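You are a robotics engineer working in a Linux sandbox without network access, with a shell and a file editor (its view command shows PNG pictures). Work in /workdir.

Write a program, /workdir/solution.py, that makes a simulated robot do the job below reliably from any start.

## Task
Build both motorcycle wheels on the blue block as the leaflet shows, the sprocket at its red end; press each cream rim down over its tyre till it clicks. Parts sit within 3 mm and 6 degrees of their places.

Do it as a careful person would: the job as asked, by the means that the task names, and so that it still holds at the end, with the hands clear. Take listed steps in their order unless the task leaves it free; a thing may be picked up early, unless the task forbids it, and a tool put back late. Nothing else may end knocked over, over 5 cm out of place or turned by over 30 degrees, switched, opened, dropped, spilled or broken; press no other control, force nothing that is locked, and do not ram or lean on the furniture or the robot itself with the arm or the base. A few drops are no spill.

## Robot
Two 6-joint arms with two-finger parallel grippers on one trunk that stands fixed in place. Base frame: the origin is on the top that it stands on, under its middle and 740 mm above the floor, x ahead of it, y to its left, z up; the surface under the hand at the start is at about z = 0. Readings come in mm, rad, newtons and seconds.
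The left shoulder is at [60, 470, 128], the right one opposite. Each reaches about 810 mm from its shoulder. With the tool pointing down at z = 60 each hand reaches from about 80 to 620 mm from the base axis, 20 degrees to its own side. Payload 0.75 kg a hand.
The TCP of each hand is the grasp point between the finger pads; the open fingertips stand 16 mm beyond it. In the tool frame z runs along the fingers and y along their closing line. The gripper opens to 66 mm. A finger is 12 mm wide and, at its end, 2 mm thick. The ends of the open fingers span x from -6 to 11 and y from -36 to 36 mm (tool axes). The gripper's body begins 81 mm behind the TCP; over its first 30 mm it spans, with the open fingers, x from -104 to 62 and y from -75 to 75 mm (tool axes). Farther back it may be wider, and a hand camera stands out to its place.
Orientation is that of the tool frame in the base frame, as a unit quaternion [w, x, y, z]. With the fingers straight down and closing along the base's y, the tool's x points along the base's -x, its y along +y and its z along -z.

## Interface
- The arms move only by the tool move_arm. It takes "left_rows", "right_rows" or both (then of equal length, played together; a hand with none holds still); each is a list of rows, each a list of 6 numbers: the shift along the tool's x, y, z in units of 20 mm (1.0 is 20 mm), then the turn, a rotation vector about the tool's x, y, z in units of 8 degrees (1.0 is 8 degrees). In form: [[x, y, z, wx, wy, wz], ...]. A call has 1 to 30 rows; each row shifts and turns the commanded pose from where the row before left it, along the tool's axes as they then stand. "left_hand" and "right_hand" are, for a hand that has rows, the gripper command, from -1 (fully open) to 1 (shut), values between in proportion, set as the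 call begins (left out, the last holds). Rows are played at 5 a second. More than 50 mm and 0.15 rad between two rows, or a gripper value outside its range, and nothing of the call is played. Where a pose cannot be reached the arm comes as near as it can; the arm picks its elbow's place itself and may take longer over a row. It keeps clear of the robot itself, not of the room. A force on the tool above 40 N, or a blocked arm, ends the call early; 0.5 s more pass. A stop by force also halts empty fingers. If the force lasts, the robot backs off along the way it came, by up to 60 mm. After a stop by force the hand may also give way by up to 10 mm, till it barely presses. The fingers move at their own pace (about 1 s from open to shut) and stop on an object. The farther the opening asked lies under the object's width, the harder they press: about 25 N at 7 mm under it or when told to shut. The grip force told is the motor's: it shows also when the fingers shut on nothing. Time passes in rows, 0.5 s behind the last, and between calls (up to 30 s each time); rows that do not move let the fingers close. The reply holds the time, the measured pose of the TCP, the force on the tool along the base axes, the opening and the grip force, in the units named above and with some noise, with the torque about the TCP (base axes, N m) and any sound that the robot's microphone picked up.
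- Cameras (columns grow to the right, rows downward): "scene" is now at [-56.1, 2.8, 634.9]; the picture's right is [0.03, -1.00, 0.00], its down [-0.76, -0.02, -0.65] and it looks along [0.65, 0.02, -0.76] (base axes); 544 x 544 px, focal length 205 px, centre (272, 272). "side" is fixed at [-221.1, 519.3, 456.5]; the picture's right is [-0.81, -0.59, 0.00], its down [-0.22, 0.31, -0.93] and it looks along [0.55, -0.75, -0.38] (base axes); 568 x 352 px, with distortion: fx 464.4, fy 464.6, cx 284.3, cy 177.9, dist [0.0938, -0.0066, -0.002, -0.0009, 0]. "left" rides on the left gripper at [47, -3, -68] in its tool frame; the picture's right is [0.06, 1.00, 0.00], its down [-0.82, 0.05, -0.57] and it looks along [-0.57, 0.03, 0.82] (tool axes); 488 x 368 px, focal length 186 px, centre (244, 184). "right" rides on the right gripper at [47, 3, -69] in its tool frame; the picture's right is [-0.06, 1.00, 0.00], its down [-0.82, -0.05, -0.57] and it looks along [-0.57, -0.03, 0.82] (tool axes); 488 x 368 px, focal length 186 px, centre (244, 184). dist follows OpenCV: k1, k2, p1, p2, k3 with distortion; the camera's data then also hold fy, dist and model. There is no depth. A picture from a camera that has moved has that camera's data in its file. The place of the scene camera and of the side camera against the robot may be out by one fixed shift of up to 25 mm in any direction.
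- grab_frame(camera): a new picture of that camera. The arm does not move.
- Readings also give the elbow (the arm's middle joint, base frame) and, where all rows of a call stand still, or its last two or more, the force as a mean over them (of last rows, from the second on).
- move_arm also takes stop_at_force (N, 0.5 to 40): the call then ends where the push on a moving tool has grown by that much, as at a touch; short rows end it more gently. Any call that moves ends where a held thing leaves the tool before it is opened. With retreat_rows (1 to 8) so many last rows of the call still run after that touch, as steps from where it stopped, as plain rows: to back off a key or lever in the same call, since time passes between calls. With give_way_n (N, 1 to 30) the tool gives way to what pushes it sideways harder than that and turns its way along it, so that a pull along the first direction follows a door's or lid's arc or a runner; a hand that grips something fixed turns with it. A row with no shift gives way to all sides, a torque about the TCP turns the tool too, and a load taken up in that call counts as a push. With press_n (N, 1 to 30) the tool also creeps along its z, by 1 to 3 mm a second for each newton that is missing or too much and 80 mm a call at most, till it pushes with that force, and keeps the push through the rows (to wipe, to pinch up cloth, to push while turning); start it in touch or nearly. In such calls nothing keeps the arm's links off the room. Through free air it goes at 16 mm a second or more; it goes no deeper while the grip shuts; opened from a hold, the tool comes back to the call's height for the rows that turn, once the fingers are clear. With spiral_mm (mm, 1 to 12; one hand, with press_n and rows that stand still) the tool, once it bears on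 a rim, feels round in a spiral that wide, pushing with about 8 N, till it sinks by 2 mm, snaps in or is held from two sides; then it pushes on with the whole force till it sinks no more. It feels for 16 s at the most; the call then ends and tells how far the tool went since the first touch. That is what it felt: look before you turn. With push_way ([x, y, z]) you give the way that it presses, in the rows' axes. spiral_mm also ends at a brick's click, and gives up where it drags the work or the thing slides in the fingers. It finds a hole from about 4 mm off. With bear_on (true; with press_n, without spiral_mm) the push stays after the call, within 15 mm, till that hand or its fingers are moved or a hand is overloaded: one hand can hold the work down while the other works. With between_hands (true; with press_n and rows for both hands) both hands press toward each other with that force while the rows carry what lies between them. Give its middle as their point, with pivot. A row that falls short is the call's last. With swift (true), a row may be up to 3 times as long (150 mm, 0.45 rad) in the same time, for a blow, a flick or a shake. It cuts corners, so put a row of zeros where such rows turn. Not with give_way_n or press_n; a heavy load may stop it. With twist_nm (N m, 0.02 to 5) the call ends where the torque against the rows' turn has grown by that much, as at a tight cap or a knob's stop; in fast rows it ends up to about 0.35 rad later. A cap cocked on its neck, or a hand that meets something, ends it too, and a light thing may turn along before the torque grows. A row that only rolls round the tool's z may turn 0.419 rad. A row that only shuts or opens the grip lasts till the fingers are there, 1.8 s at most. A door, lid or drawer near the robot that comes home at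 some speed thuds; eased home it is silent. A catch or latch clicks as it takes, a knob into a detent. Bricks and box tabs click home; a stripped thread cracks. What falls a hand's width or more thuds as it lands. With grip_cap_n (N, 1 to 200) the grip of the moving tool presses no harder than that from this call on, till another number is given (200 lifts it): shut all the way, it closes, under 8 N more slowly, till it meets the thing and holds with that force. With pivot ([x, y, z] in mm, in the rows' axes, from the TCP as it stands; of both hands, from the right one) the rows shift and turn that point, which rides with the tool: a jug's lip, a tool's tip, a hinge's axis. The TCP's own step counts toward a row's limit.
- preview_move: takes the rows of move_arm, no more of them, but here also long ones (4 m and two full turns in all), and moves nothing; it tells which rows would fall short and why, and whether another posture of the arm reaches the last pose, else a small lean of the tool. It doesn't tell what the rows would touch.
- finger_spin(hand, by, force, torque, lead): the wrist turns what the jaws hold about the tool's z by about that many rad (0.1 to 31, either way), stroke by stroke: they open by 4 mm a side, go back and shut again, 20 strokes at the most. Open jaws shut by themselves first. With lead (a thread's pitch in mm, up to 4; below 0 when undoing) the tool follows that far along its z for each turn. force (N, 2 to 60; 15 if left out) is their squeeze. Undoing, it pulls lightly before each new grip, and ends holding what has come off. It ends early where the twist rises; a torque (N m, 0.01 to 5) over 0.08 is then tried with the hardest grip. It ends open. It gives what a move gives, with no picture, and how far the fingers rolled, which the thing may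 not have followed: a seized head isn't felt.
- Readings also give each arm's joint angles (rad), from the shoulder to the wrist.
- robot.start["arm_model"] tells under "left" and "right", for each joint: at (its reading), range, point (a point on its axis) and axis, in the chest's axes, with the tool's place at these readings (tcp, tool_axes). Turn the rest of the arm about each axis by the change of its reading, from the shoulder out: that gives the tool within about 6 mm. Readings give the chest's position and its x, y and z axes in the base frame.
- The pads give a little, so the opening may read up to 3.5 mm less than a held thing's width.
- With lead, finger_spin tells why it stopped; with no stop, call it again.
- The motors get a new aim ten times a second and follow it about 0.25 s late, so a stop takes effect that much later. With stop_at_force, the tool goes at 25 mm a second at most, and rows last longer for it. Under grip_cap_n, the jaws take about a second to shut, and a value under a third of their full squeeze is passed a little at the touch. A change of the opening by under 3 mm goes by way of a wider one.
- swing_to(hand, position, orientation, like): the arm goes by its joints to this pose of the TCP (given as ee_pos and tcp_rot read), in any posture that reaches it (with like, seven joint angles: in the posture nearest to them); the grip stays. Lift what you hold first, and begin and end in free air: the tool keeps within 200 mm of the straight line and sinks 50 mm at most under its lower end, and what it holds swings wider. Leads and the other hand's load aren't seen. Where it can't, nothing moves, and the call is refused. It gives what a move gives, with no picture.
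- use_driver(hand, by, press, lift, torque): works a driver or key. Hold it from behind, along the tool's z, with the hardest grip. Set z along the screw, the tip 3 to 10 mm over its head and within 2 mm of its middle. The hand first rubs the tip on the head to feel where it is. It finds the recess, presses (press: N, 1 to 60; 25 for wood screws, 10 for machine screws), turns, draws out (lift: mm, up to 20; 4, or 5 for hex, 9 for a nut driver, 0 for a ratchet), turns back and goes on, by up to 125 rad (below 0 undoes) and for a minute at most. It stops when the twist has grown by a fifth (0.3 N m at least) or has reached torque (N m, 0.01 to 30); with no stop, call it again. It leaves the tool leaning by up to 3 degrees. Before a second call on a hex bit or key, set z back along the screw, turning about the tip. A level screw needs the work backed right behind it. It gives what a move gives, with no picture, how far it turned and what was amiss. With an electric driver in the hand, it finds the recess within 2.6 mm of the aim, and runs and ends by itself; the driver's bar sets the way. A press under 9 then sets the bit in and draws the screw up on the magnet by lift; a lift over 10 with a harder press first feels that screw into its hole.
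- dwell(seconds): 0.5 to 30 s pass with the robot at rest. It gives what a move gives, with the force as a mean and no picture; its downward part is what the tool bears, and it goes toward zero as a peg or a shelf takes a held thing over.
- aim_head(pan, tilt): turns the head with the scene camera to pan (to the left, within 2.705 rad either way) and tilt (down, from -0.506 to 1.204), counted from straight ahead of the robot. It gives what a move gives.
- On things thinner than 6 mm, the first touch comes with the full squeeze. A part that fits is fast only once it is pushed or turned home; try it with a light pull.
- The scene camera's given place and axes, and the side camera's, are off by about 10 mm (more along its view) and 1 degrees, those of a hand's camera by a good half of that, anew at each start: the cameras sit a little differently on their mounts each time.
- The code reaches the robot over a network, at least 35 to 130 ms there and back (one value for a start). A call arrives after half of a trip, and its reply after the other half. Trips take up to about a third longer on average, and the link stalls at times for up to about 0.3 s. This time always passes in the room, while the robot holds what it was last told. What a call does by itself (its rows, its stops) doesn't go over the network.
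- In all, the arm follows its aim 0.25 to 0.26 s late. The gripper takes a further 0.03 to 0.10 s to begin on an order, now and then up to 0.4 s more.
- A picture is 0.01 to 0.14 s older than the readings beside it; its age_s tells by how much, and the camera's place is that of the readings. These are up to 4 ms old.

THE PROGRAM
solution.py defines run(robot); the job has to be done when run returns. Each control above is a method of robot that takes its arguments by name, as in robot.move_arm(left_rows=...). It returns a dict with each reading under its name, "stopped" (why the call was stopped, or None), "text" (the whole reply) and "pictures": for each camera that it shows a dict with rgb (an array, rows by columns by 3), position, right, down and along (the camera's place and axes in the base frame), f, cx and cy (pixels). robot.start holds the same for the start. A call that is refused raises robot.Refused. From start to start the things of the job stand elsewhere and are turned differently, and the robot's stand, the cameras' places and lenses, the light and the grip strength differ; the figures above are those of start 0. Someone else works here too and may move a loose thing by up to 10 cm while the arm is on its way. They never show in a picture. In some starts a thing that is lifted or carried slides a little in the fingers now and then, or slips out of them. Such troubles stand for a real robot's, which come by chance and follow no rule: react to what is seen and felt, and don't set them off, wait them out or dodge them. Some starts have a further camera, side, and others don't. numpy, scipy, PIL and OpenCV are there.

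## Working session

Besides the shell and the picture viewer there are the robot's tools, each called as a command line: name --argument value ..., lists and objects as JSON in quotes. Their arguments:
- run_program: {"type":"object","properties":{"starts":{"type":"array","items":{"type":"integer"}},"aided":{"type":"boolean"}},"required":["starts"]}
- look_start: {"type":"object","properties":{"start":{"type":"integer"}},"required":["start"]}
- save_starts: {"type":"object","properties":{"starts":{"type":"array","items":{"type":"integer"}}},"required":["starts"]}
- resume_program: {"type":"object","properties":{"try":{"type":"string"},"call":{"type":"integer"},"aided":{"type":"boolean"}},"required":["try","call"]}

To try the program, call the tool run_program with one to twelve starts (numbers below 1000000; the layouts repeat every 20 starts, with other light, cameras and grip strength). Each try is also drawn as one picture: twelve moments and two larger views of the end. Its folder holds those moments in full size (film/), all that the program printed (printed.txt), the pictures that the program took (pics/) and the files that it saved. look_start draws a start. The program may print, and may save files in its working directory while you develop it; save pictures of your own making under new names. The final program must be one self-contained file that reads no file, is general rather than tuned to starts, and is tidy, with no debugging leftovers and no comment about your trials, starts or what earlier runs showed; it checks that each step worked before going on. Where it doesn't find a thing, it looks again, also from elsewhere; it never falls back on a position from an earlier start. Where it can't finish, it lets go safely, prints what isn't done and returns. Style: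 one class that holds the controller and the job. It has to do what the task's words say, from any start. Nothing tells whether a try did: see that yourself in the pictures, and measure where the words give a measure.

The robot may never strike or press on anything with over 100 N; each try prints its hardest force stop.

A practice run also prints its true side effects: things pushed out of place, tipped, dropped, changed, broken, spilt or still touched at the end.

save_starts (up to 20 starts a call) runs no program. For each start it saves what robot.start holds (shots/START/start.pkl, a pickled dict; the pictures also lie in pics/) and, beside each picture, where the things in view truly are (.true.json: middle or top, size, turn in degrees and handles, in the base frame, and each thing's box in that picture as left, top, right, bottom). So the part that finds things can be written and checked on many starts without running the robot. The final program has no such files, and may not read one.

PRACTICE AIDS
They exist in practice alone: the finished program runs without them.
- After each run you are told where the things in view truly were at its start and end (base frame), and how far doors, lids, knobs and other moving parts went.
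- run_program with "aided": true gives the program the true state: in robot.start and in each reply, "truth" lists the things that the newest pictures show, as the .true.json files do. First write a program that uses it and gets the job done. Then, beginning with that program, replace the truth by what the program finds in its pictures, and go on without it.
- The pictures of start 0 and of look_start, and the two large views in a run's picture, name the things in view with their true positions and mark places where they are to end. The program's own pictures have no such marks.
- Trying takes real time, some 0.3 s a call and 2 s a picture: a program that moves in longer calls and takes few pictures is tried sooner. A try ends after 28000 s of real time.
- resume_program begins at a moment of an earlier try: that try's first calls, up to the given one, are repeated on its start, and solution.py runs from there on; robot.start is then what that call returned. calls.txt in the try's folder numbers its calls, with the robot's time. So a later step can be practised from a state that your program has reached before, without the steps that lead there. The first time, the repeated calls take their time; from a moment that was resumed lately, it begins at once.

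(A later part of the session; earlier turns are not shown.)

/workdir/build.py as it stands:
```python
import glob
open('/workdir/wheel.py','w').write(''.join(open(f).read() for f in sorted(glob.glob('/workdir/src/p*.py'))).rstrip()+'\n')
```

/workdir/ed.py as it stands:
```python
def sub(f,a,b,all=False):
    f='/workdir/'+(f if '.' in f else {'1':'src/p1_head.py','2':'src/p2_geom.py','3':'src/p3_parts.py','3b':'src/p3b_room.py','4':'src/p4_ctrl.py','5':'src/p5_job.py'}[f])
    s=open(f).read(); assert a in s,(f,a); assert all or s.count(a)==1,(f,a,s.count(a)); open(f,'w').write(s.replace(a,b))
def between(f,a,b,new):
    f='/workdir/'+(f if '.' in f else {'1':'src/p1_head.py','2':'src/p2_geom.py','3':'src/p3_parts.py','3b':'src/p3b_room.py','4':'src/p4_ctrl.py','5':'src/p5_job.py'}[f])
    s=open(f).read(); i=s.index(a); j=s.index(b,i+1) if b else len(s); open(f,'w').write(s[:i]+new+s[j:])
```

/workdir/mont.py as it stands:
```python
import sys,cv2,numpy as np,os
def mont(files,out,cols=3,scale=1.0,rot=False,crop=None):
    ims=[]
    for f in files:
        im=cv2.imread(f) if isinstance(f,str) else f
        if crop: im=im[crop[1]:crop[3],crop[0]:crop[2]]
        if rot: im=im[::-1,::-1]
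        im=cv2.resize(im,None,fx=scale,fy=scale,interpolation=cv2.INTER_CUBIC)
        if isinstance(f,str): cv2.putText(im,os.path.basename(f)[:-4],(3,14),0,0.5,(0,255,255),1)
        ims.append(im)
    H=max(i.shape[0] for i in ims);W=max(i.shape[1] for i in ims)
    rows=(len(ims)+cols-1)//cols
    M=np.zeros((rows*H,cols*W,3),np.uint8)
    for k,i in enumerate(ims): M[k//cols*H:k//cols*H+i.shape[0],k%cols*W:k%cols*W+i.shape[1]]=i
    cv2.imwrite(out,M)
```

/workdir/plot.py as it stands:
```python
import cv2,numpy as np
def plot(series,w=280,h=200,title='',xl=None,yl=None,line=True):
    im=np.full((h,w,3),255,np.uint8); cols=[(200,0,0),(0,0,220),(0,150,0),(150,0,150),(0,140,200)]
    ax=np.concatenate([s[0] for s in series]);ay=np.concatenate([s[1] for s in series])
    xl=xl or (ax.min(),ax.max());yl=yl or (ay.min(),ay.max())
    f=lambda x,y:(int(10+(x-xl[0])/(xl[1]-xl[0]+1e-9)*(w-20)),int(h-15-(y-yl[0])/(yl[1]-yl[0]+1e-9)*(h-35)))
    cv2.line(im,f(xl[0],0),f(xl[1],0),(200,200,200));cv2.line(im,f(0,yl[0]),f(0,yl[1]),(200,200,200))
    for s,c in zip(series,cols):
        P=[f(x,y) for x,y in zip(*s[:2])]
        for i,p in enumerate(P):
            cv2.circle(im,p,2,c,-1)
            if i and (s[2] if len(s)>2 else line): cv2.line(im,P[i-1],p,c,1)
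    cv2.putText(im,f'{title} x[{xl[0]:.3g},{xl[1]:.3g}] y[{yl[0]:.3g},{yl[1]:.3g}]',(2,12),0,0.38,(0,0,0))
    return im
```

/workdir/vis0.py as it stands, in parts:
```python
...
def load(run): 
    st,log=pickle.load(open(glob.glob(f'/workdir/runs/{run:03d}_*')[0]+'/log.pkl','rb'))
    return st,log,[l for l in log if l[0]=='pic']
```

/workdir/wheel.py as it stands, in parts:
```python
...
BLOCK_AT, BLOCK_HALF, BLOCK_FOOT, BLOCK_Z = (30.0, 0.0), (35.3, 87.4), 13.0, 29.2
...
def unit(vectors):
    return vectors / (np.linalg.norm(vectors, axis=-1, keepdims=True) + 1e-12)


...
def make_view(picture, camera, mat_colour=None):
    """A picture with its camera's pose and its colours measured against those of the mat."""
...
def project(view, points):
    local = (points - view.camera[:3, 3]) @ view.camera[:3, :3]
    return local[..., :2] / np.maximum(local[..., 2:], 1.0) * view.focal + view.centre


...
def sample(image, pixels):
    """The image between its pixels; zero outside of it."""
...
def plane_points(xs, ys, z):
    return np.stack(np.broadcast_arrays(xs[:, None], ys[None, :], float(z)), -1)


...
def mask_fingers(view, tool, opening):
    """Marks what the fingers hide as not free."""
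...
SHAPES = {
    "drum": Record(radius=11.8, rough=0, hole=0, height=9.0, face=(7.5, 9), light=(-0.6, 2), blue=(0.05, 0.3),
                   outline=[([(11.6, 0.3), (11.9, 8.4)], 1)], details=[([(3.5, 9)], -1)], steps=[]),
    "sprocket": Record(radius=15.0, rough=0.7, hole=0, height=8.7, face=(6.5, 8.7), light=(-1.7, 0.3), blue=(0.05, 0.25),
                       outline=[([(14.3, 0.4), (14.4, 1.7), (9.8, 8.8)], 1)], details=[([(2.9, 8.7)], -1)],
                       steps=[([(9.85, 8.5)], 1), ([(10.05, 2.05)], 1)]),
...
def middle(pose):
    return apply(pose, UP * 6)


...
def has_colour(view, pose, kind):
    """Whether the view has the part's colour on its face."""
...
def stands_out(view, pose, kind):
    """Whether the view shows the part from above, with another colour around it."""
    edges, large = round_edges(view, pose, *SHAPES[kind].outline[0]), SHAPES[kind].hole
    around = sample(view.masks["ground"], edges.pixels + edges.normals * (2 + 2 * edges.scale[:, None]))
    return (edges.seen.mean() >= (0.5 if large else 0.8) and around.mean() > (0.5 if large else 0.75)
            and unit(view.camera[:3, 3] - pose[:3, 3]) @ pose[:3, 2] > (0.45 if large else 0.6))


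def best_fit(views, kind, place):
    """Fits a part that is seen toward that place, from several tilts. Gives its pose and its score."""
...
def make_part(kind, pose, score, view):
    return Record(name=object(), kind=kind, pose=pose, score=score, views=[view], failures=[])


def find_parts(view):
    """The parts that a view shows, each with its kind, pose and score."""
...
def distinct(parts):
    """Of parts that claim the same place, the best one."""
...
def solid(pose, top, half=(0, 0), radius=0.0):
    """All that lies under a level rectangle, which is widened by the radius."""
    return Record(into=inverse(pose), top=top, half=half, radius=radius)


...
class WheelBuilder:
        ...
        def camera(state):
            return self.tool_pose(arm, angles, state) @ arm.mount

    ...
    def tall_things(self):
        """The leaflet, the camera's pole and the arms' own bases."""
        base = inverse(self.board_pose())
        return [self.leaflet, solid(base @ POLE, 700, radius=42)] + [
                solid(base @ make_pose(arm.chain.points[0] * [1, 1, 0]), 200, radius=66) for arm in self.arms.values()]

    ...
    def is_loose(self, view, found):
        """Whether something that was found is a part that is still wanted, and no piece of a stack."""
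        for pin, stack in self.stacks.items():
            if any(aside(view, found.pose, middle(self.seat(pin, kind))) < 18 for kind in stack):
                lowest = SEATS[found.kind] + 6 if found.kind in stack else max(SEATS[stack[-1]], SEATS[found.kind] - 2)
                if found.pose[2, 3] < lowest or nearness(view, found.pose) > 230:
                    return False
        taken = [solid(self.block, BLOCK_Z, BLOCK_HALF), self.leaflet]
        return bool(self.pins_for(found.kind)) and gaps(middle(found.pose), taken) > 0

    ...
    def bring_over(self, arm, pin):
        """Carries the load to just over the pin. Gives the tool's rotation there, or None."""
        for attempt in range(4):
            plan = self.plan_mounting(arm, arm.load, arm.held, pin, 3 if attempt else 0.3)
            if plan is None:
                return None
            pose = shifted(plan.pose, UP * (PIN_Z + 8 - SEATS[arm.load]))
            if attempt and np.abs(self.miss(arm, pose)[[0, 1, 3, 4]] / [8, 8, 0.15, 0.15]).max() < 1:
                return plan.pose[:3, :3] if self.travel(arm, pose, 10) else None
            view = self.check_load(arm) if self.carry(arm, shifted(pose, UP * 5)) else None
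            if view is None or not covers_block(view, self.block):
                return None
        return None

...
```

View /workdir/v/a.png

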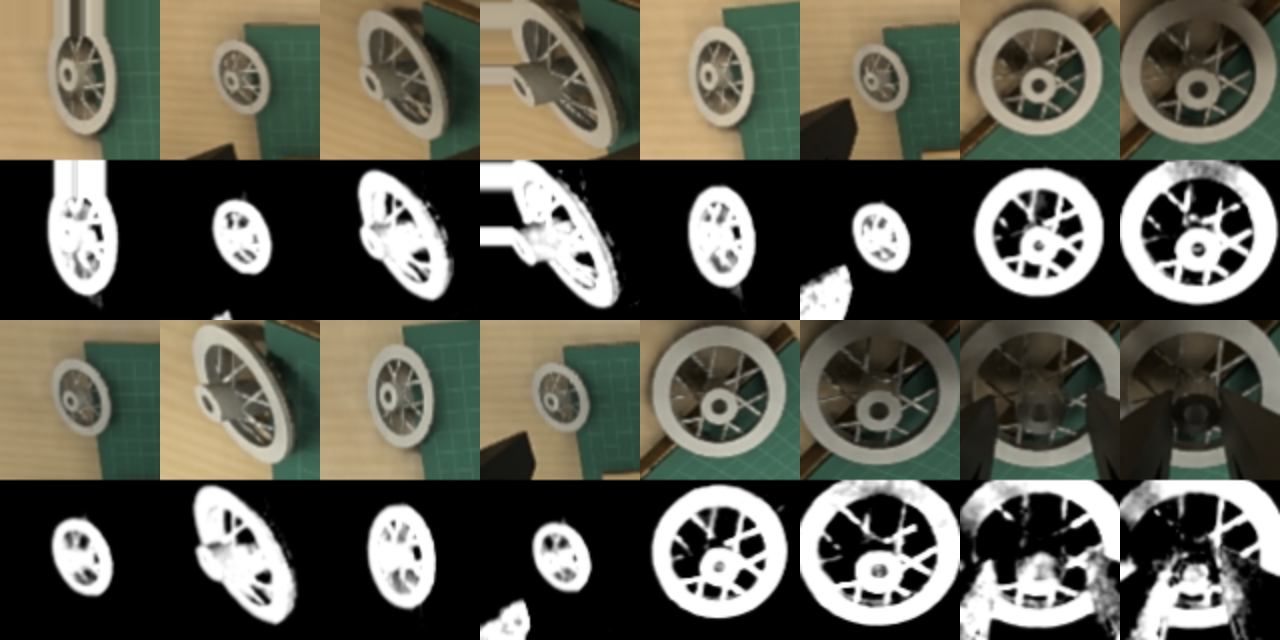

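```bash
cd /workdir && cat a7.py; sed -n 1,60p ds.py
```

```text
from ds import *
import time
bad=[];E={'survey':[],'hover':[]};t0=time.time();nv=0
for r in RUNS:
    V,T,O=load(r); got=set()
    for v in V:
        if v.tag!='survey' and v.tag[3]==20: continue
        F=find_parts(v); nv+=1
        for f in F:
            m=middle(f.pose); t=min(v.truth+T,key=lambda t:np.linalg.norm(t.c-m)); d=np.linalg.norm((t.c-m)[:2])
            if d>10 or t.kind!=f.kind:
                im,g=crop(v,m,50,170)
                for e in part_edges(v,f.pose,f.kind): dots(im,g(e.pixels),(0,0,255))
                cv2.putText(im,f'{r[-1]}/{v.n} {f.kind} {f.score:.2f} {t.kind} {d:.0f}',(2,12),0,0.38,(0,255,255)); bad.append(im)
            else:
                E['survey' if v.tag=='survey' else 'hover'].append([d,m[2]-t.c[2],tilt_of(f.pose)-t.tilt,f.score])
                if v.tag=='survey': got.add(tuple(t.c))
        if v.tag!='survey' and any(np.linalg.norm(t.c-v.tag[1])<2 for t in v.truth) and not any(np.linalg.norm(middle(f.pose)-v.tag[1])<6 and f.kind==v.tag[0] for f in F): print(r[-6:],'hover miss',v.n,v.tag)
    print(r[-6:],'missed in survey',[(t.kind,t.c,t.tilt) for t in T if tuple(t.c) not in got])
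for k in E: print(k,len(E[k]),np.percentile(E[k],[0,5,50,95,100],axis=0).T)
print(len(bad),(time.time()-t0)/nv)
if bad: mont(bad[:54],'v/a.png',cols=9)
import sys; sys.path.insert(0,'/workdir')
import pickle,glob,numpy as np,cv2
import wheel
from wheel import *
from mont import mont
from plot import plot
np.set_printoptions(suppress=True,linewidth=200,precision=2)
KIND={'brake drum':'drum','chain sprocket':'sprocket','grey wheel core':'core','treaded tyre':'tyre','cream wheel rim':'rim'}
def load(run):
    L=pickle.load(open(run+'/log.pkl','rb')); T=L['truth']
    c=[t['centre'] for t in T if t['name']=='wheel block'][0]; O=np.array([c[0]-30,c[1],0])
    V=[]
    for n,d in enumerate(L['views']):
        v=make_view(d['pic'],d['camera'],d['mat_colour']); mask_fingers(v,d['tool'],d['width'])
        v.tool=d['tool'];v.tag=d['tag'];v.tracked=d['tracked'];v.hand=d['hand'];v.n=n;v.d=d
        v.truth=[Record(kind=KIND[t['name']],c=np.array(t['centre'])-O,tilt=t['tilt']) for t in (d['truth'] or []) if t['name'] in KIND]
        V.append(v)
    return V,[Record(kind=KIND[t['name']],c=np.array(t['centre'])-O,tilt=t['tilt']) for t in T if t['name'] in KIND],O
def crop(v,p,half=40,out=200,img=None):
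    c=project(v,np.array(p,float)); s=v.focal/((p-v.camera[:3,3])@v.camera[:3,2])*half*2/out
    M=np.array([[s,0,c[0]-0.5-s*(out/2-0.5)],[0,s,c[1]-0.5-s*(out/2-0.5)]])
    im=cv2.warpAffine(np.ascontiguousarray(v.rgb[...,::-1]) if img is None else img,M,(out,out),flags=cv2.INTER_CUBIC|cv2.WARP_INVERSE_MAP).clip(0,255).astype(np.uint8)
    return im,(lambda px:(np.asarray(px)-c)/s+out/2-0.5)
def dots(im,P,col):
    for p in P: cv2.circle(im,(int(p[0]*16),int(p[1]*16)),12,col,-1,cv2.LINE_AA,4)
RUNS=sorted(glob.glob('/workdir/runs/010_start*'))+['/workdir/runs/009_start0']
```

```bash
cd /workdir && cat > t43.py <<'E'
import sys,pickle,glob,time; sys.path.insert(0,'/workdir')
from dev import *
import wheel
L=pickle.load(open('layouts.pkl','rb')); K=['core','tyre','rim']
def find(view,variant):
    step, found = 2.0, []
    grid = plane_points(np.arange(-350, 230, step), np.arange(-460, 460, step), 17)
    pixels, sight = project(view, grid), view.camera[:3, 3] - grid
    seen = sample(view.free, pixels) * (unit(sight)[..., 2] > 0.55) * (sight @ view.camera[:3, 2] < -20)
    coloured = sample(view.masks["part"], pixels) * seen
    radii = np.linalg.norm(plane_points(np.arange(-22, 23) * step, np.arange(-22, 23) * step, 0), axis=2)
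    def share(zone):
        total, visible = (cv2.filter2D(image, -1, zone / zone.sum()) for image in (coloured, seen))
        return total / np.maximum(visible, 0.5)
    for kind, shape in SHAPES.items():
        score = share((radii > shape.hole) & (radii < shape.radius + 1)) - share(np.abs(radii - shape.radius - 8) < 4)
        if shape.hole: score -= 0.4 * share((radii < shape.hole - 3) & (radii > 7))
        score = cv2.GaussianBlur(score, (0, 0), 1)
        C=[(p,'ring') for p in grid[(score == ndimage.maximum_filter(score, 11)) & (score > (0.22 if shape.hole else 0.55))]]
        if shape.hole:
            s2=cv2.GaussianBlur(share(radii < shape.radius) - share(np.abs(radii - shape.radius - 8) < 4), (0, 0), 1)
            C+=[(p,'disc') for p in grid[(s2 == ndimage.maximum_filter(s2, 11)) & (s2 > 0.35)] if all(np.linalg.norm(p-q)>6 for q,_ in C)]
        for place,how in C:
            pose, worth = best_fit([view], kind, place)
            ok=worth > 0.62 and has_colour(view, pose, kind) and stands_out(view, pose, kind)
            found.append((kind,how,place,pose,worth,ok))
    return found
out=[]
for f in sorted(glob.glob('runs/02[4789]*/log.pkl'))[int(sys.argv[1])::2]:
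    st=int(f.split('start')[1].split('/')[0]); V=pickle.load(open(f,'rb'))['views'][:6]
    if len({v['hand'] for v in V})<2: continue
    T=[(K[l[0]],np.array(l[1:3]),l[3]) for l in L[st%20][1]]+[('drum',np.array([-72,38]),0),('sprocket',np.array([-72,-30]),0)]
    R=[]
    for v in V:
        view=make_view(v['pic'],v['camera'],v['mat_colour']); mask_fingers(view,v['tool'],v['width'])
        R.append((view.camera,find(view,0)))
    out.append((f[5:-8],T,R))
pickle.dump(out,open('cand%s.pkl'%sys.argv[1],'wb'))
E
time (python3 t43.py 0 & python3 t43.py 1; wait); cat > t44.py <<'E'
import sys,pickle; sys.path.insert(0,'/workdir')
from dev import *
D=pickle.load(open('cand0.pkl','rb'))+pickle.load(open('cand1.pkl','rb'))
for use in (('ring',),('ring','disc')):
    miss=[];fp=[];n=0;hits=[]
    for name,T,R in D:
        cnt=[0]*8
        for i,(cam,F) in enumerate(R):
            n+=sum(f[1] in use for f in F)
            P=distinct([make_part(f[0],f[3],f[4],Record(camera=cam)) for f in F if f[5] and f[1] in use])
            for p in P:
                d=[np.linalg.norm(middle(p.pose)[:2]-t[1])+100*(t[0]!=p.kind) for t in T]
                if min(d)<14: cnt[int(np.argmin(d))]+=1
                else: fp.append((name,i,p.kind,middle(p.pose).round().tolist(),round(float(p.score),2)))
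        miss+=[(name,t[0],t[1].tolist(),t[2]) for t,c in zip(T,cnt) if c==0]; hits+=cnt
    print(use,'runs',len(D),'cands/view',n/len(D)/6,'hits',np.bincount(hits)); print(' miss',miss); print(' fp',fp)
E
python3 t44.py
```

```text
('ring',) runs 42 cands/view 15.92063492063492 hits [  2  25 109 161  38   1]
 miss [('029_start52', 'rim', [-97.0, -226.0], 28), ('027_start32', 'rim', [-97.0, -226.0], 28)]
 fp [('024_start25', 5, 'drum', [-74.0, -29.0, 23.0], 0.71), ('028_start50', 2, 'drum', [-75.0, -25.0, 29.0], 0.73), ('029_start56', 1, 'core', [-3.0, -150.0, 15.0], 0.64), ('024_start22', 4, 'core', [-20.0, -211.0, 19.0], 0.64), ('027_start32', 5, 'drum', [-75.0, -29.0, 24.0], 0.71), ('028_start37', 3, 'core', [-99.0, -235.0, 14.0], 0.63), ('029_start53', 3, 'core', [-98.0, -200.0, 23.0], 0.65)]
('ring', 'disc') runs 42 cands/view 29.325396825396826 hits [  0  25 111 161  38   1]
 miss []
 fp [('024_start25', 5, 'drum', [-74.0, -29.0, 23.0], 0.71), ('028_start50', 2, 'drum', [-75.0, -25.0, 29.0], 0.73), ('029_start56', 1, 'core', [-3.0, -150.0, 15.0], 0.64), ('024_start22', 4, 'core', [-20.0, -211.0, 19.0], 0.64), ('027_start32', 5, 'drum', [-75.0, -29.0, 24.0], 0.71), ('028_start37', 3, 'core', [-99.0, -235.0, 14.0], 0.63), ('029_start53', 3, 'core', [-98.0, -200.0, 23.0], 0.65)]
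real	5m21.555s
user	10m32.379s
sys	0m1.044s
```

```bash
cd /workdir && python3 - <<'E'
from ed import *
sub('3','''        score = share((radii > shape.hole) & (radii < shape.radius + 1)) - share(np.abs(radii - shape.radius - 8) < 4)
        if shape.hole:
            score -= 0.4 * share((radii < shape.hole - 3) & (radii > 7))
        score = cv2.GaussianBlur(score, (0, 0), 1)
''','''        score = share(radii < shape.radius + 1)
        if shape.hole:
            ring = share((radii > shape.hole) & (radii < shape.radius + 1))
            score = np.maximum(score - 0.2, ring - 0.4 * share((radii < shape.hole - 3) & (radii > 7)))
        score = cv2.GaussianBlur(score - share(np.abs(radii - shape.radius - 8) < 4), (0, 0), 1)
''')
s=open('t43.py').read()
i=s.index('def find(view'); j=s.index('out=[]')
s=s[:i]+'''import wheel
N=[0]; bf=wheel.best_fit
def cb(*a): N[0]+=1; return bf(*a)
wheel.best_fit=cb
def find(view,variant): return [(p.kind,'ring',None,p.pose,p.score,True) for p in find_parts(view)]
'''+s[j:]+"print(N[0]/len(out)/6)\n"
open('t45.py','w').write(s)
E
python3 build.py; time (python3 t45.py 0 & python3 t45.py 1; wait); python3 t44.py | head -3
```

```text
22.53968253968254
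22.92063492063492
('ring',) runs 42 cands/view 3.551587301587302 hits [  0  25 111 161  38   1]
 miss []
 fp [('024_start25', 5, 'drum', [-74.0, -29.0, 23.0], 0.71), ('028_start50', 2, 'drum', [-75.0, -25.0, 29.0], 0.73), ('029_start56', 1, 'core', [-3.0, -150.0, 15.0], 0.64), ('029_start62', 2, 'tyre', [-203.0, 43.0, 16.0], 0.63), ('024_start22', 4, 'core', [-20.0, -211.0, 19.0], 0.64), ('027_start32', 5, 'drum', [-75.0, -29.0, 24.0], 0.71), ('028_start37', 3, 'core', [-99.0, -235.0, 14.0], 0.63), ('029_start53', 3, 'core', [-98.0, -200.0, 23.0], 0.65)]
real	3m46.227s
user	7m21.853s
sys	0m0.853s
```

```bash
cd /workdir && python3 - <<'E'
from ed import *
sub('5','taken = [solid(self.block, BLOCK_Z, BLOCK_HALF), self.leaflet]','taken = [solid(self.block, BLOCK_Z, BLOCK_HALF), *self.tall_things()]')
sub('5','3 if attempt else 0.3)','3 if attempt else 1)')
E
python3 build.py; rm -f runs/024*/calls.pkl runs/027*/calls.pkl
```

```text
(no output)
```

run_program --starts '[63,64,65,66,67,68,69,70,71,72,73,74]'

```text
start 63: the program ran to its end; ended at 550 s after 390 calls; force stops 0; side effects: none; picture: runs/030_start63/film.png
truly, at the start (base frame, mm): brake drum middle [203.0, 38.0, 23.0], turned -90.0 degrees; chain sprocket middle [203.0, -30.0, 23.0], turned -90.0 degrees; grey wheel core middle [389.0, -122.0, 16.0], turned 65.0 degrees; treaded tyre middle [359.0, -248.0, 11.0], turned 86.0 degrees; grey wheel core middle [241.0, 259.0, 5.0], turned -84.0 degrees; treaded tyre middle [109.0, -109.0, 6.0], turned -128.0 degrees; cream wheel rim middle [153.0, 113.0, 17.0], turned -64.0 degrees; cream wheel rim middle [222.0, -94.0, 17.0], turned -77.0 degrees; wheel block middle [305.0, 0.0, 34.0], turned -90.0 degrees; wheel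 project board middle [275.0, 0.0, 12.0], turned -90.0 degrees; wheel leaflet middle [555.0, 45.0, 133.0], turned -88.0 degrees
truly, at the end (base frame, mm): brake drum middle [305.0, 44.0, 34.0], turned -90.0 degrees; chain sprocket middle [305.0, -44.0, 34.0], turned -90.0 degrees; grey wheel core middle [305.0, -44.0, 43.0], turned 65.0 degrees; treaded tyre middle [305.0, -44.0, 46.0], turned 86.0 degrees; grey wheel core middle [305.0, 44.0, 43.0], turned -83.0 degrees; treaded tyre middle [305.0, 44.0, 46.0], turned -128.0 degrees; cream wheel rim middle [305.0, 44.0, 55.0], turned -63.0 degrees; cream wheel rim middle [305.0, -44.0, 55.0], turned -76.0 degrees; red tape gun middle [319.0, -556.0, 29.0], turned 10.0 degrees; address label middle [310.0, -740.0, 75.0], turned -90.0 degrees; label feeder middle [336.0, -740.0, 38.0], turned -90.0 degrees; brown carton left top flap middle [165.0, -745.0, 9.0], turned to 0.0 degrees (shut 90.0, open 0.0); brown carton front top flap middle [169.0, -780.0, 2.0], turned to 0.0 degrees (shut 90.0, open 0.0)
truly, parts that move: brown carton left top flap turns from 90 (shut) to 0 (open) degrees: 0 at the start, 0 to 0 on the way, 0 at the end; brown carton front top flap turns from 90 (shut) to 0 (open) degrees: 0 at the start, 0 to 0 on the way, 0 at the end; brown carton left wall turns from 90 (shut) to 0 (open) degrees: 2 at the start, 2 to 2 on the way, 2 at the end
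Both wheels are built and have clicked.

start 64: the program ran to its end; ended at 543 s after 426 calls; force stops 0; side effects: none; picture: runs/030_start64/film.png
truly, at the start (base frame, mm): brake drum middle [203.0, -12.0, 23.0], turned -90.0 degrees; chain sprocket middle [203.0, -80.0, 23.0], turned -90.0 degrees; grey wheel core middle [345.0, 110.0, 23.0], turned -90.0 degrees; treaded tyre middle [280.0, -188.0, 21.0], turned 101.0 degrees; grey wheel core middle [240.0, 81.0, 16.0], turned -4.0 degrees; treaded tyre middle [300.0, -307.0, 6.0], turned 95.0 degrees; cream wheel rim middle [308.0, 194.0, 6.0], turned 129.0 degrees; cream wheel rim middle [134.0, -169.0, 13.0], turned -19.0 degrees; wheel block middle [305.0, -50.0, 34.0], turned -90.0 degrees; wheel leaflet middle [534.0, -123.0, 133.0], turned -89.0 degrees; wheel project board middle [275.0, -50.0, 12.0], turned -90.0 degrees
truly, at the end (base frame, mm): brake drum middle [305.0, -5.0, 34.0], turned -90.0 degrees; chain sprocket middle [305.0, -93.0, 34.0], turned -91.0 degrees; grey wheel core middle [305.0, -94.0, 43.0], turned -91.0 degrees; treaded tyre middle [305.0, -94.0, 46.0], turned 101.0 degrees; grey wheel core middle [305.0, -5.0, 43.0], turned -2.0 degrees; treaded tyre middle [305.0, -5.0, 46.0], turned 95.0 degrees; cream wheel rim middle [305.0, -5.0, 55.0], turned 129.0 degrees; cream wheel rim middle [305.0, -94.0, 55.0], turned -16.0 degrees; red tape gun middle [319.0, -606.0, 29.0], turned 10.0 degrees; wheel block middle [305.0, -50.0, 34.0], turned -90.0 degrees; wheel leaflet middle [534.0, -123.0, 133.0], turned -89.0 degrees; wheel project board middle [275.0, -50.0, 12.0], turned -90.0 degrees; address label middle [310.0, -790.0, 75.0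], turned -90.0 degrees; label feeder middle [336.0, -790.0, 38.0], turned -90.0 degrees
Both wheels are built and have clicked.

start 65: the program ran to its end; ended at 561 s after 434 calls; force stops 0; side effects: none; picture: runs/030_start65/film.png
truly, at the start (base frame, mm): brake drum middle [153.0, -12.0, 23.0], turned -90.0 degrees; chain sprocket middle [153.0, -80.0, 23.0], turned -90.0 degrees; grey wheel core middle [286.0, 186.0, 12.0], turned 166.0 degrees; treaded tyre middle [40.0, -189.0, 6.0], turned -165.0 degrees; grey wheel core middle [259.0, 101.0, 16.0], turned 132.0 degrees; treaded tyre middle [195.0, -314.0, 6.0], turned -116.0 degrees; cream wheel rim middle [132.0, 138.0, 17.0], turned -78.0 degrees; cream wheel rim middle [297.0, -261.0, 20.0], turned -27.0 degrees; wheel block middle [255.0, -50.0, 34.0], turned -90.0 degrees; wheel leaflet middle [484.0, -20.0, 133.0], turned -90.0 degrees; wheel project board middle [225.0, -50.0, 12.0], turned -90.0 degrees; door lever middle [672.0, 761.0, 281.0], turned to -0.0 degrees (shut 0.0, open 40.0)
truly, at the end (base frame, mm): brake drum middle [255.0, -6.0, 34.0], turned -90.0 degrees; chain sprocket middle [255.0, -94.0, 34.0], turned -90.0 degrees; grey wheel core middle [255.0, -94.0, 43.0], turned 168.0 degrees; treaded tyre middle [255.0, -94.0, 46.0], turned -164.0 degrees; grey wheel core middle [255.0, -6.0, 43.0], turned 130.0 degrees; treaded tyre middle [255.0, -6.0, 46.0], turned -118.0 degrees; cream wheel rim middle [255.0, -6.0, 55.0], turned -78.0 degrees; cream wheel rim middle [255.0, -94.0, 55.0], turned -29.0 degrees; red tape gun middle [269.0, -606.0, 29.0], turned 10.0 degrees; wheel block middle [255.0, -50.0, 34.0], turned -90.0 degrees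; wheel project board middle [225.0, -50.0, 12.0], turned -90.0 degrees; label feeder middle [286.0, -790.0, 38.0], turned -90.0 degrees
truly, parts that move: door lever turns from 0 (shut) to 40 (open) degrees: -0 at the start, -0 to -0 on the way, -0 at the end
Both wheels are built and have clicked.

start 66: the program ran to its end; ended at 565 s after 413 calls; force stops 0; side effects: none; picture: runs/030_start66/film.png
truly, at the start (base frame, mm): brake drum middle [203.0, 88.0, 23.0], turned -90.0 degrees; chain sprocket middle [203.0, 20.0, 23.0], turned -90.0 degrees; grey wheel core middle [322.0, 302.0, 5.0], turned -170.0 degrees; treaded tyre middle [308.0, -206.0, 6.0], turned -162.0 degrees; grey wheel core middle [187.0, 237.0, 16.0], turned -46.0 degrees; treaded tyre middle [198.0, -109.0, 17.0], turned -101.0 degrees; cream wheel rim middle [269.0, 253.0, 17.0], turned 106.0 degrees; cream wheel rim middle [167.0, 146.0, 19.0], turned 163.0 degrees; red tape gun middle [319.0, -506.0, 29.0], turned 10.0 degrees; address label middle [310.0, -690.0, 75.0], turned -90.0 degrees; label feeder middle [336.0, -690.0, 38.0], turned -90.0 degrees; brown carton left top flap middle [165.0, -695.0, 9.0], turned to 0.0 degrees (shut 90.0, open 0.0); brown carton left wall middle [75.0, -695.0, 9.0], turned to 2.0 degrees (shut 90.0, open 0.0)
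truly, at the end (base frame, mm): brake drum middle [305.0, 93.0, 34.0], turned -90.0 degrees; chain sprocket middle [306.0, 6.0, 34.0], turned -92.0 degrees; grey wheel core middle [305.0, 6.0, 43.0], turned -171.0 degrees; treaded tyre middle [305.0, 6.0, 46.0], turned -163.0 degrees; grey wheel core middle [305.0, 94.0, 43.0], turned -46.0 degrees; treaded tyre middle [305.0, 94.0, 46.0], turned -100.0 degrees; cream wheel rim middle [305.0, 6.0, 55.0], turned 105.0 degrees; cream wheel rim middle [305.0, 94.0, 55.0], turned 163.0 degrees; red tape gun middle [319.0, -506.0, 29.0], turned 10.0 degrees; address label middle [310.0, -690.0, 75.0], turned -90.0 degrees; label feeder middle [336.0, -690.0, 38.0], turned -90.0 degrees; brown carton left top flap middle [165.0, -695.0, 9.0], turned to 0.0 degrees (shut 90.0, open 0.0); brown carton left wall middle [75.0, -695.0, 9.0], turned to 2.0 degrees (shut 90.0, open 0.0); brown carton front top flap middle [169.0, -730.0, 2.0], turned to 0.0 degrees (shut 90.0, open 0.0); wheel block middle [305.0, 50.0, 34.0], turned -90.0 degrees; wheel project board middle [275.0, 50.0, 12.0], turned -90.0 degrees
truly, parts that move: brown carton left top flap turns from 90 (shut) to 0 (open) degrees: 0 at the start, 0 to 0 on the way, 0 at the end; brown carton left wall turns from 90 (shut) to 0 (open) degrees: 2 at the start, 2 to 2 on the way, 2 at the end; brown carton front top flap turns from 90 (shut) to 0 (open) degrees: 0 at the start, 0 to 0 on the way, 0 at the end
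Both wheels are built and have clicked.

start 67: the program ran to its end; ended at 593 s after 436 calls; force stops 0; side effects: none; picture: runs/030_start67/film.png
truly, at the start (base frame, mm): brake drum middle [153.0, -12.0, 23.0], turned -90.0 degrees; chain sprocket middle [153.0, -80.0, 23.0], turned -90.0 degrees; grey wheel core middle [323.0, 169.0, 16.0], turned -43.0 degrees; treaded tyre middle [310.0, -313.0, 6.0], turned -167.0 degrees; grey wheel core middle [267.0, 88.0, 16.0], turned -50.0 degrees; treaded tyre middle [136.0, -235.0, 17.0], turned 87.0 degrees; cream wheel rim middle [140.0, 163.0, 17.0], turned -151.0 degrees; cream wheel rim middle [40.0, -152.0, 6.0], turned -21.0 degrees; wheel leaflet middle [486.0, -119.0, 133.0], turned -93.0 degrees; wheel block middle [255.0, -50.0, 34.0], turned -90.0 degrees; wheel project board middle [225.0, -50.0, 12.0], turned -90.0 degrees
truly, at the end (base frame, mm): brake drum middle [256.0, -5.0, 34.0], turned -89.0 degrees; chain sprocket middle [256.0, -93.0, 34.0], turned -90.0 degrees; grey wheel core middle [255.0, -6.0, 43.0], turned -42.0 degrees; treaded tyre middle [255.0, -94.0, 46.0], turned -167.0 degrees; grey wheel core middle [255.0, -94.0, 43.0], turned -45.0 degrees; treaded tyre middle [255.0, -6.0, 46.0], turned -176.0 degrees; cream wheel rim middle [255.0, -6.0, 55.0], turned -151.0 degrees; cream wheel rim middle [255.0, -94.0, 55.0], turned -22.0 degrees; red tape gun middle [269.0, -606.0, 29.0], turned 10.0 degrees; wheel leaflet middle [486.0, -119.0, 133.0], turned -93.0 degrees; wheel block middle [255.0, -50.0, 34.0], turned -90.0 degrees; address label middle [260.0, -790.0, 75.0], turned -90.0 degrees; wheel project board middle [225.0, -50.0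, 12.0], turned -90.0 degrees; label feeder middle [286.0, -790.0, 38.0], turned -90.0 degrees
Both wheels are built and have clicked.

start 68: the program ran to its end; ended at 647 s after 483 calls; force stops 0; side effects: none; picture: runs/030_start68/film.png
truly, at the start (base frame, mm): brake drum middle [253.0, -12.0, 23.0], turned -90.0 degrees; chain sprocket middle [253.0, -80.0, 23.0], turned -90.0 degrees; grey wheel core middle [436.0, 34.0, 16.0], turned 90.0 degrees; treaded tyre middle [241.0, -176.0, 21.0], turned 64.0 degrees; grey wheel core middle [275.0, 161.0, 16.0], turned 160.0 degrees; treaded tyre middle [351.0, -297.0, 11.0], turned 165.0 degrees; cream wheel rim middle [162.0, -205.0, 6.0], turned 90.0 degrees; cream wheel rim middle [275.0, 86.0, 17.0], turned -5.0 degrees; wheel block middle [355.0, -50.0, 34.0], turned -90.0 degrees; wheel project board middle [325.0, -50.0, 12.0], turned -90.0 degrees; wheel leaflet middle [589.0, -18.0, 133.0], turned -93.0 degrees; red tape gun middle [369.0, -606.0, 29.0], turned 10.0 degrees
truly, at the end (base frame, mm): brake drum middle [356.0, -6.0, 34.0], turned -90.0 degrees; chain sprocket middle [356.0, -93.0, 34.0], turned -90.0 degrees; grey wheel core middle [355.0, -93.0, 43.0], turned 90.0 degrees; treaded tyre middle [355.0, -94.0, 46.0], turned 64.0 degrees; grey wheel core middle [356.0, -6.0, 43.0], turned 160.0 degrees; treaded tyre middle [356.0, -5.0, 46.0], turned -146.0 degrees; cream wheel rim middle [355.0, -93.0, 55.0], turned 90.0 degrees; cream wheel rim middle [356.0, -6.0, 55.0], turned -5.0 degrees; red tape gun middle [369.0, -606.0, 29.0], turned 10.0 degrees; wheel project board middle [325.0, -50.0, 12.0], turned -90.0 degrees; wheel block middle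 [356.0, -50.0, 34.0], turned -90.0 degrees; address label middle [360.0, -790.0, 75.0], turned -90.0 degrees; brown carton left top flap middle [215.0, -795.0, 9.0], turned to 0.0 degrees (shut 90.0, open 0.0)
truly, parts that move: brown carton left top flap turns from 90 (shut) to 0 (open) degrees: 0 at the start, 0 to 0 on the way, 0 at the end
Both wheels are built and have clicked.

start 69: the program ran to its end; ended at 693 s after 516 calls; force stops 0; side effects: none; picture: runs/030_start69/film.png
truly, at the start (base frame, mm): brake drum middle [253.0, -12.0, 23.0], turned -90.0 degrees; chain sprocket middle [253.0, -80.0, 23.0], turned -90.0 degrees; grey wheel core middle [282.0, 111.0, 20.0], turned 33.0 degrees; treaded tyre middle [423.0, -266.0, 19.0], turned 83.0 degrees; grey wheel core middle [421.0, 199.0, 5.0], turned 1.0 degrees; treaded tyre middle [273.0, -232.0, 22.0], turned 178.0 degrees; cream wheel rim middle [189.0, -186.0, 15.0], turned -134.0 degrees; cream wheel rim middle [198.0, -34.0, 17.0], turned -90.0 degrees; wheel block middle [355.0, -50.0, 34.0], turned -90.0 degrees; wheel project board middle [325.0, -50.0, 12.0], turned -90.0 degrees; wheel leaflet middle [590.0, -40.0, 133.0], turned -96.0 degrees
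truly, at the end (base frame, mm): brake drum middle [356.0, -5.0, 34.0], turned -90.0 degrees; chain sprocket middle [356.0, -94.0, 34.0], turned -93.0 degrees; grey wheel core middle [355.0, -6.0, 43.0], turned 34.0 degrees; treaded tyre middle [355.0, -6.0, 46.0], turned 84.0 degrees; grey wheel core middle [355.0, -94.0, 43.0], turned -118.0 degrees; treaded tyre middle [355.0, -93.0, 46.0], turned 178.0 degrees; cream wheel rim middle [355.0, -94.0, 55.0], turned -136.0 degrees; cream wheel rim middle [355.0, -6.0, 55.0], turned -89.0 degrees; red tape gun middle [369.0, -606.0, 29.0], turned 10.0 degrees; wheel block middle [355.0, -50.0, 34.0], turned -90.0 degrees; wheel project board middle [325.0, -50.0, 12.0], turned -90.0 degrees; address label middle [360.0, -790.0, 75.0], turned -90.0 degrees; brown carton left top flap middle [215.0, -795.0, 9.0], turned to 0.0 degrees (shut 90.0, open 0.0)
truly, parts that move: brown carton left top flap turns from 90 (shut) to 0 (open) degrees: 0 at the start, 0 to 0 on the way, 0 at the end
Both wheels are built and have clicked.

start 70: the program ran to its end; ended at 657 s after 493 calls; force stops 0; side effects: none; picture: runs/030_start70/film.png
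truly, at the start (base frame, mm): brake drum middle [253.0, 88.0, 23.0], turned -90.0 degrees; chain sprocket middle [253.0, 20.0, 23.0], turned -90.0 degrees; grey wheel core middle [201.0, 139.0, 16.0], turned -77.0 degrees; treaded tyre middle [431.0, -148.0, 21.0], turned 76.0 degrees; grey wheel core middle [225.0, 241.0, 16.0], turned 7.0 degrees; treaded tyre middle [309.0, -196.0, 12.0], turned 166.0 degrees; cream wheel rim middle [376.0, 306.0, 6.0], turned 135.0 degrees; cream wheel rim middle [199.0, -115.0, 17.0], turned 57.0 degrees; red tape gun middle [369.0, -506.0, 29.0], turned 10.0 degrees; address label middle [360.0, -690.0, 75.0], turned -90.0 degrees; label feeder middle [386.0, -690.0, 38.0], turned -90.0 degrees; brown carton left top flap middle [215.0, -695.0, 9.0], turned to 0.0 degrees (shut 90.0, open 0.0); brown carton front top flap middle [219.0, -730.0, 2.0], turned to 0.0 degrees (shut 90.0, open 0.0); brown carton left wall middle [125.0, -695.0, 9.0], turned to 2.0 degrees (shut 90.0, open 0.0)
truly, at the end (base frame, mm): brake drum middle [356.0, 93.0, 34.0], turned -91.0 degrees; chain sprocket middle [356.0, 5.0, 34.0], turned -90.0 degrees; grey wheel core middle [356.0, 94.0, 43.0], turned -78.0 degrees; treaded tyre middle [356.0, 93.0, 46.0], turned 38.0 degrees; grey wheel core middle [356.0, 5.0, 43.0], turned 8.0 degrees; treaded tyre middle [356.0, 5.0, 46.0], turned 139.0 degrees; cream wheel rim middle [356.0, 94.0, 55.0], turned 137.0 degrees; cream wheel rim middle [356.0, 5.0, 55.0], turned 56.0 degrees; red tape gun middle [369.0, -506.0, 29.0], turned 10.0 degrees; address label middle [360.0, -690.0, 75.0], turned -90.0 degrees; brown carton left top flap middle [215.0, -695.0, 9.0], turned to 0.0 degrees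 (shut 90.0, open 0.0); label feeder middle [386.0, -690.0, 38.0], turned -90.0 degrees; brown carton left wall middle [125.0, -695.0, 9.0], turned to 2.0 degrees (shut 90.0, open 0.0); brown carton front top flap middle [219.0, -730.0, 2.0], turned to 0.0 degrees (shut 90.0, open 0.0); brown carton middle [125.0, -730.0, 2.0], turned -90.0 degrees; wheel block middle [356.0, 49.0, 34.0], turned -90.0 degrees
truly, parts that move: brown carton left top flap turns from 90 (shut) to 0 (open) degrees: 0 at the start, 0 to 0 on the way, 0 at the end; brown carton front top flap turns from 90 (shut) to 0 (open) degrees: 0 at the start, 0 to 0 on the way, 0 at the end; brown carton left wall turns from 90 (shut) to 0 (open) degrees: 2 at the start, 2 to 2 on the way, 2 at the end
Both wheels are built and have clicked.

start 71: the program ran to its end; ended at 685 s after 504 calls; force stops 0; side effects: none; picture: runs/030_start71/film.png
truly, at the start (base frame, mm): brake drum middle [253.0, -12.0, 23.0], turned -90.0 degrees; chain sprocket middle [253.0, -80.0, 23.0], turned -90.0 degrees; grey wheel core middle [166.0, -154.0, 5.0], turned -123.0 degrees; treaded tyre middle [430.0, -197.0, 22.0], turned 14.0 degrees; grey wheel core middle [247.0, 193.0, 11.0], turned 35.0 degrees; treaded tyre middle [203.0, -254.0, 16.0], turned -111.0 degrees; cream wheel rim middle [323.0, 158.0, 17.0], turned -67.0 degrees; cream wheel rim middle [331.0, -299.0, 6.0], turned -45.0 degrees; wheel block middle [355.0, -50.0, 34.0], turned -90.0 degrees; wheel project board middle [325.0, -50.0, 12.0], turned -90.0 degrees; wheel leaflet middle [601.0, -33.0, 133.0], turned -88.0 degrees
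truly, at the end (base frame, mm): brake drum middle [355.0, -5.0, 34.0], turned -90.0 degrees; chain sprocket middle [355.0, -93.0, 34.0], turned -90.0 degrees; grey wheel core middle [355.0, -94.0, 43.0], turned -122.0 degrees; treaded tyre middle [355.0, -6.0, 46.0], turned 12.0 degrees; grey wheel core middle [355.0, -6.0, 43.0], turned 12.0 degrees; treaded tyre middle [355.0, -94.0, 46.0], turned -113.0 degrees; cream wheel rim middle [355.0, -6.0, 55.0], turned -69.0 degrees; cream wheel rim middle [355.0, -94.0, 55.0], turned -45.0 degrees; red tape gun middle [369.0, -606.0, 29.0], turned 10.0 degrees; wheel block middle [355.0, -50.0, 34.0], turned -90.0 degrees; wheel project board middle [325.0, -50.0, 12.0], turned -90.0 degrees; address label middle [360.0, -790.0, 75.0], turned -90.0 degrees; brown carton left top flap middle [215.0, -795.0, 9.0], turned to 0.0 degrees (shut 90.0, open 0.0)
truly, parts that move: brown carton left top flap turns from 90 (shut) to 0 (open) degrees: 0 at the start, 0 to 0 on the way, 0 at the end
Both wheels are built and have clicked.

start 72: the program ran to its end; ended at 569 s after 438 calls; force stops 0; side effects: none; picture: runs/030_start72/film.png
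truly, at the start (base frame, mm): brake drum middle [253.0, -12.0, 23.0], turned -90.0 degrees; chain sprocket middle [253.0, -80.0, 23.0], turned -90.0 degrees; grey wheel core middle [324.0, 194.0, 5.0], turned -34.0 degrees; treaded tyre middle [413.0, -225.0, 24.0], turned -36.0 degrees; grey wheel core middle [205.0, 144.0, 16.0], turned -102.0 degrees; treaded tyre middle [161.0, -159.0, 6.0], turned -145.0 degrees; cream wheel rim middle [267.0, 73.0, 17.0], turned -108.0 degrees; cream wheel rim middle [228.0, -276.0, 15.0], turned 63.0 degrees; wheel block middle [355.0, -50.0, 34.0], turned -90.0 degrees; wheel project board middle [325.0, -50.0, 12.0], turned -90.0 degrees; wheel leaflet middle [596.0, -78.0, 133.0], turned -95.0 degrees
truly, at the end (base frame, mm): brake drum middle [355.0, -5.0, 34.0], turned -90.0 degrees; chain sprocket middle [356.0, -94.0, 34.0], turned -90.0 degrees; grey wheel core middle [355.0, -94.0, 43.0], turned -33.0 degrees; treaded tyre middle [355.0, -6.0, 46.0], turned -36.0 degrees; grey wheel core middle [355.0, -6.0, 43.0], turned -96.0 degrees; treaded tyre middle [355.0, -93.0, 46.0], turned -140.0 degrees; cream wheel rim middle [355.0, -6.0, 55.0], turned -107.0 degrees; cream wheel rim middle [355.0, -94.0, 55.0], turned 61.0 degrees; red tape gun middle [369.0, -606.0, 29.0], turned 10.0 degrees; wheel block middle [355.0, -50.0, 34.0], turned -90.0 degrees; wheel project board middle [325.0, -50.0, 12.0], turned -90.0 degrees; address label middle [360.0, -790.0, 75.0], turned -90.0 degrees
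Both wheels are built and have clicked.

start 73: the program ran to its end; ended at 536 s after 387 calls; force stops 0; side effects: none; picture: runs/030_start73/film.png
truly, at the start (base frame, mm): brake drum middle [153.0, -12.0, 23.0], turned -90.0 degrees; chain sprocket middle [153.0, -80.0, 23.0], turned -90.0 degrees; grey wheel core middle [226.0, -192.0, 22.0], turned 173.0 degrees; treaded tyre middle [117.0, -251.0, 17.0], turned 113.0 degrees; grey wheel core middle [224.0, 212.0, 5.0], turned 65.0 degrees; treaded tyre middle [285.0, -317.0, 6.0], turned 15.0 degrees; cream wheel rim middle [189.0, 89.0, 17.0], turned 142.0 degrees; cream wheel rim middle [122.0, -152.0, 21.0], turned 4.0 degrees; wheel leaflet middle [506.0, 22.0, 133.0], turned -89.0 degrees; wheel block middle [255.0, -50.0, 34.0], turned -90.0 degrees; wheel project board middle [225.0, -50.0, 12.0], turned -90.0 degrees
truly, at the end (base frame, mm): brake drum middle [255.0, -6.0, 34.0], turned -90.0 degrees; chain sprocket middle [255.0, -94.0, 34.0], turned -90.0 degrees; grey wheel core middle [255.0, -94.0, 43.0], turned 179.0 degrees; treaded tyre middle [255.0, -6.0, 46.0], turned 113.0 degrees; grey wheel core middle [255.0, -6.0, 43.0], turned 65.0 degrees; treaded tyre middle [255.0, -94.0, 46.0], turned 21.0 degrees; cream wheel rim middle [255.0, -6.0, 55.0], turned 142.0 degrees; cream wheel rim middle [255.0, -94.0, 55.0], turned 4.0 degrees; red tape gun middle [269.0, -606.0, 29.0], turned 10.0 degrees; wheel block middle [255.0, -50.0, 34.0], turned -90.0 degrees; wheel project board middle [225.0, -50.0, 12.0], turned -90.0 degrees; address label middle [260.0, -790.0, 75.0], turned -90.0 degrees; label feeder middle [286.0, -790.0, 38.0], turned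 -90.0 degrees
Both wheels are built and have clicked.

start 74: the program ran to its end; ended at 549 s after 420 calls; force stops 0; side effects: none; picture: runs/030_start74/film.png
truly, at the start (base frame, mm): brake drum middle [153.0, -12.0, 23.0], turned -90.0 degrees; chain sprocket middle [153.0, -80.0, 23.0], turned -90.0 degrees; grey wheel core middle [176.0, 154.0, 16.0], turned -177.0 degrees; treaded tyre middle [283.0, -199.0, 21.0], turned 89.0 degrees; grey wheel core middle [285.0, 199.0, 5.0], turned -86.0 degrees; treaded tyre middle [87.0, -248.0, 15.0], turned -55.0 degrees; cream wheel rim middle [195.0, -195.0, 24.0], turned 46.0 degrees; cream wheel rim middle [268.0, -313.0, 6.0], turned 172.0 degrees; wheel block middle [255.0, -50.0, 34.0], turned -90.0 degrees; wheel project board middle [225.0, -50.0, 12.0], turned -90.0 degrees; wheel leaflet middle [489.0, -105.0, 133.0], turned -84.0 degrees
truly, at the end (base frame, mm): brake drum middle [255.0, -6.0, 34.0], turned -90.0 degrees; chain sprocket middle [255.0, -94.0, 34.0], turned -91.0 degrees; grey wheel core middle [255.0, -6.0, 43.0], turned -177.0 degrees; treaded tyre middle [255.0, -94.0, 46.0], turned 88.0 degrees; grey wheel core middle [255.0, -94.0, 43.0], turned -87.0 degrees; treaded tyre middle [255.0, -6.0, 46.0], turned -52.0 degrees; cream wheel rim middle [255.0, -6.0, 55.0], turned 46.0 degrees; cream wheel rim middle [255.0, -94.0, 55.0], turned 171.0 degrees; red tape gun middle [269.0, -606.0, 29.0], turned 10.0 degrees; wheel leaflet middle [489.0, -105.0, 133.0], turned -84.0 degrees; wheel block middle [255.0, -50.0, 34.0], turned -90.0 degrees; address label middle [260.0, -790.0, 75.0], turned -90.0 degrees; wheel project board middle [225.0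, -50.0, 12.0], turned -90.0 degrees; label feeder middle [286.0, -790.0, 38.0], turned -90.0 degrees
Both wheels are built and have clicked.
```

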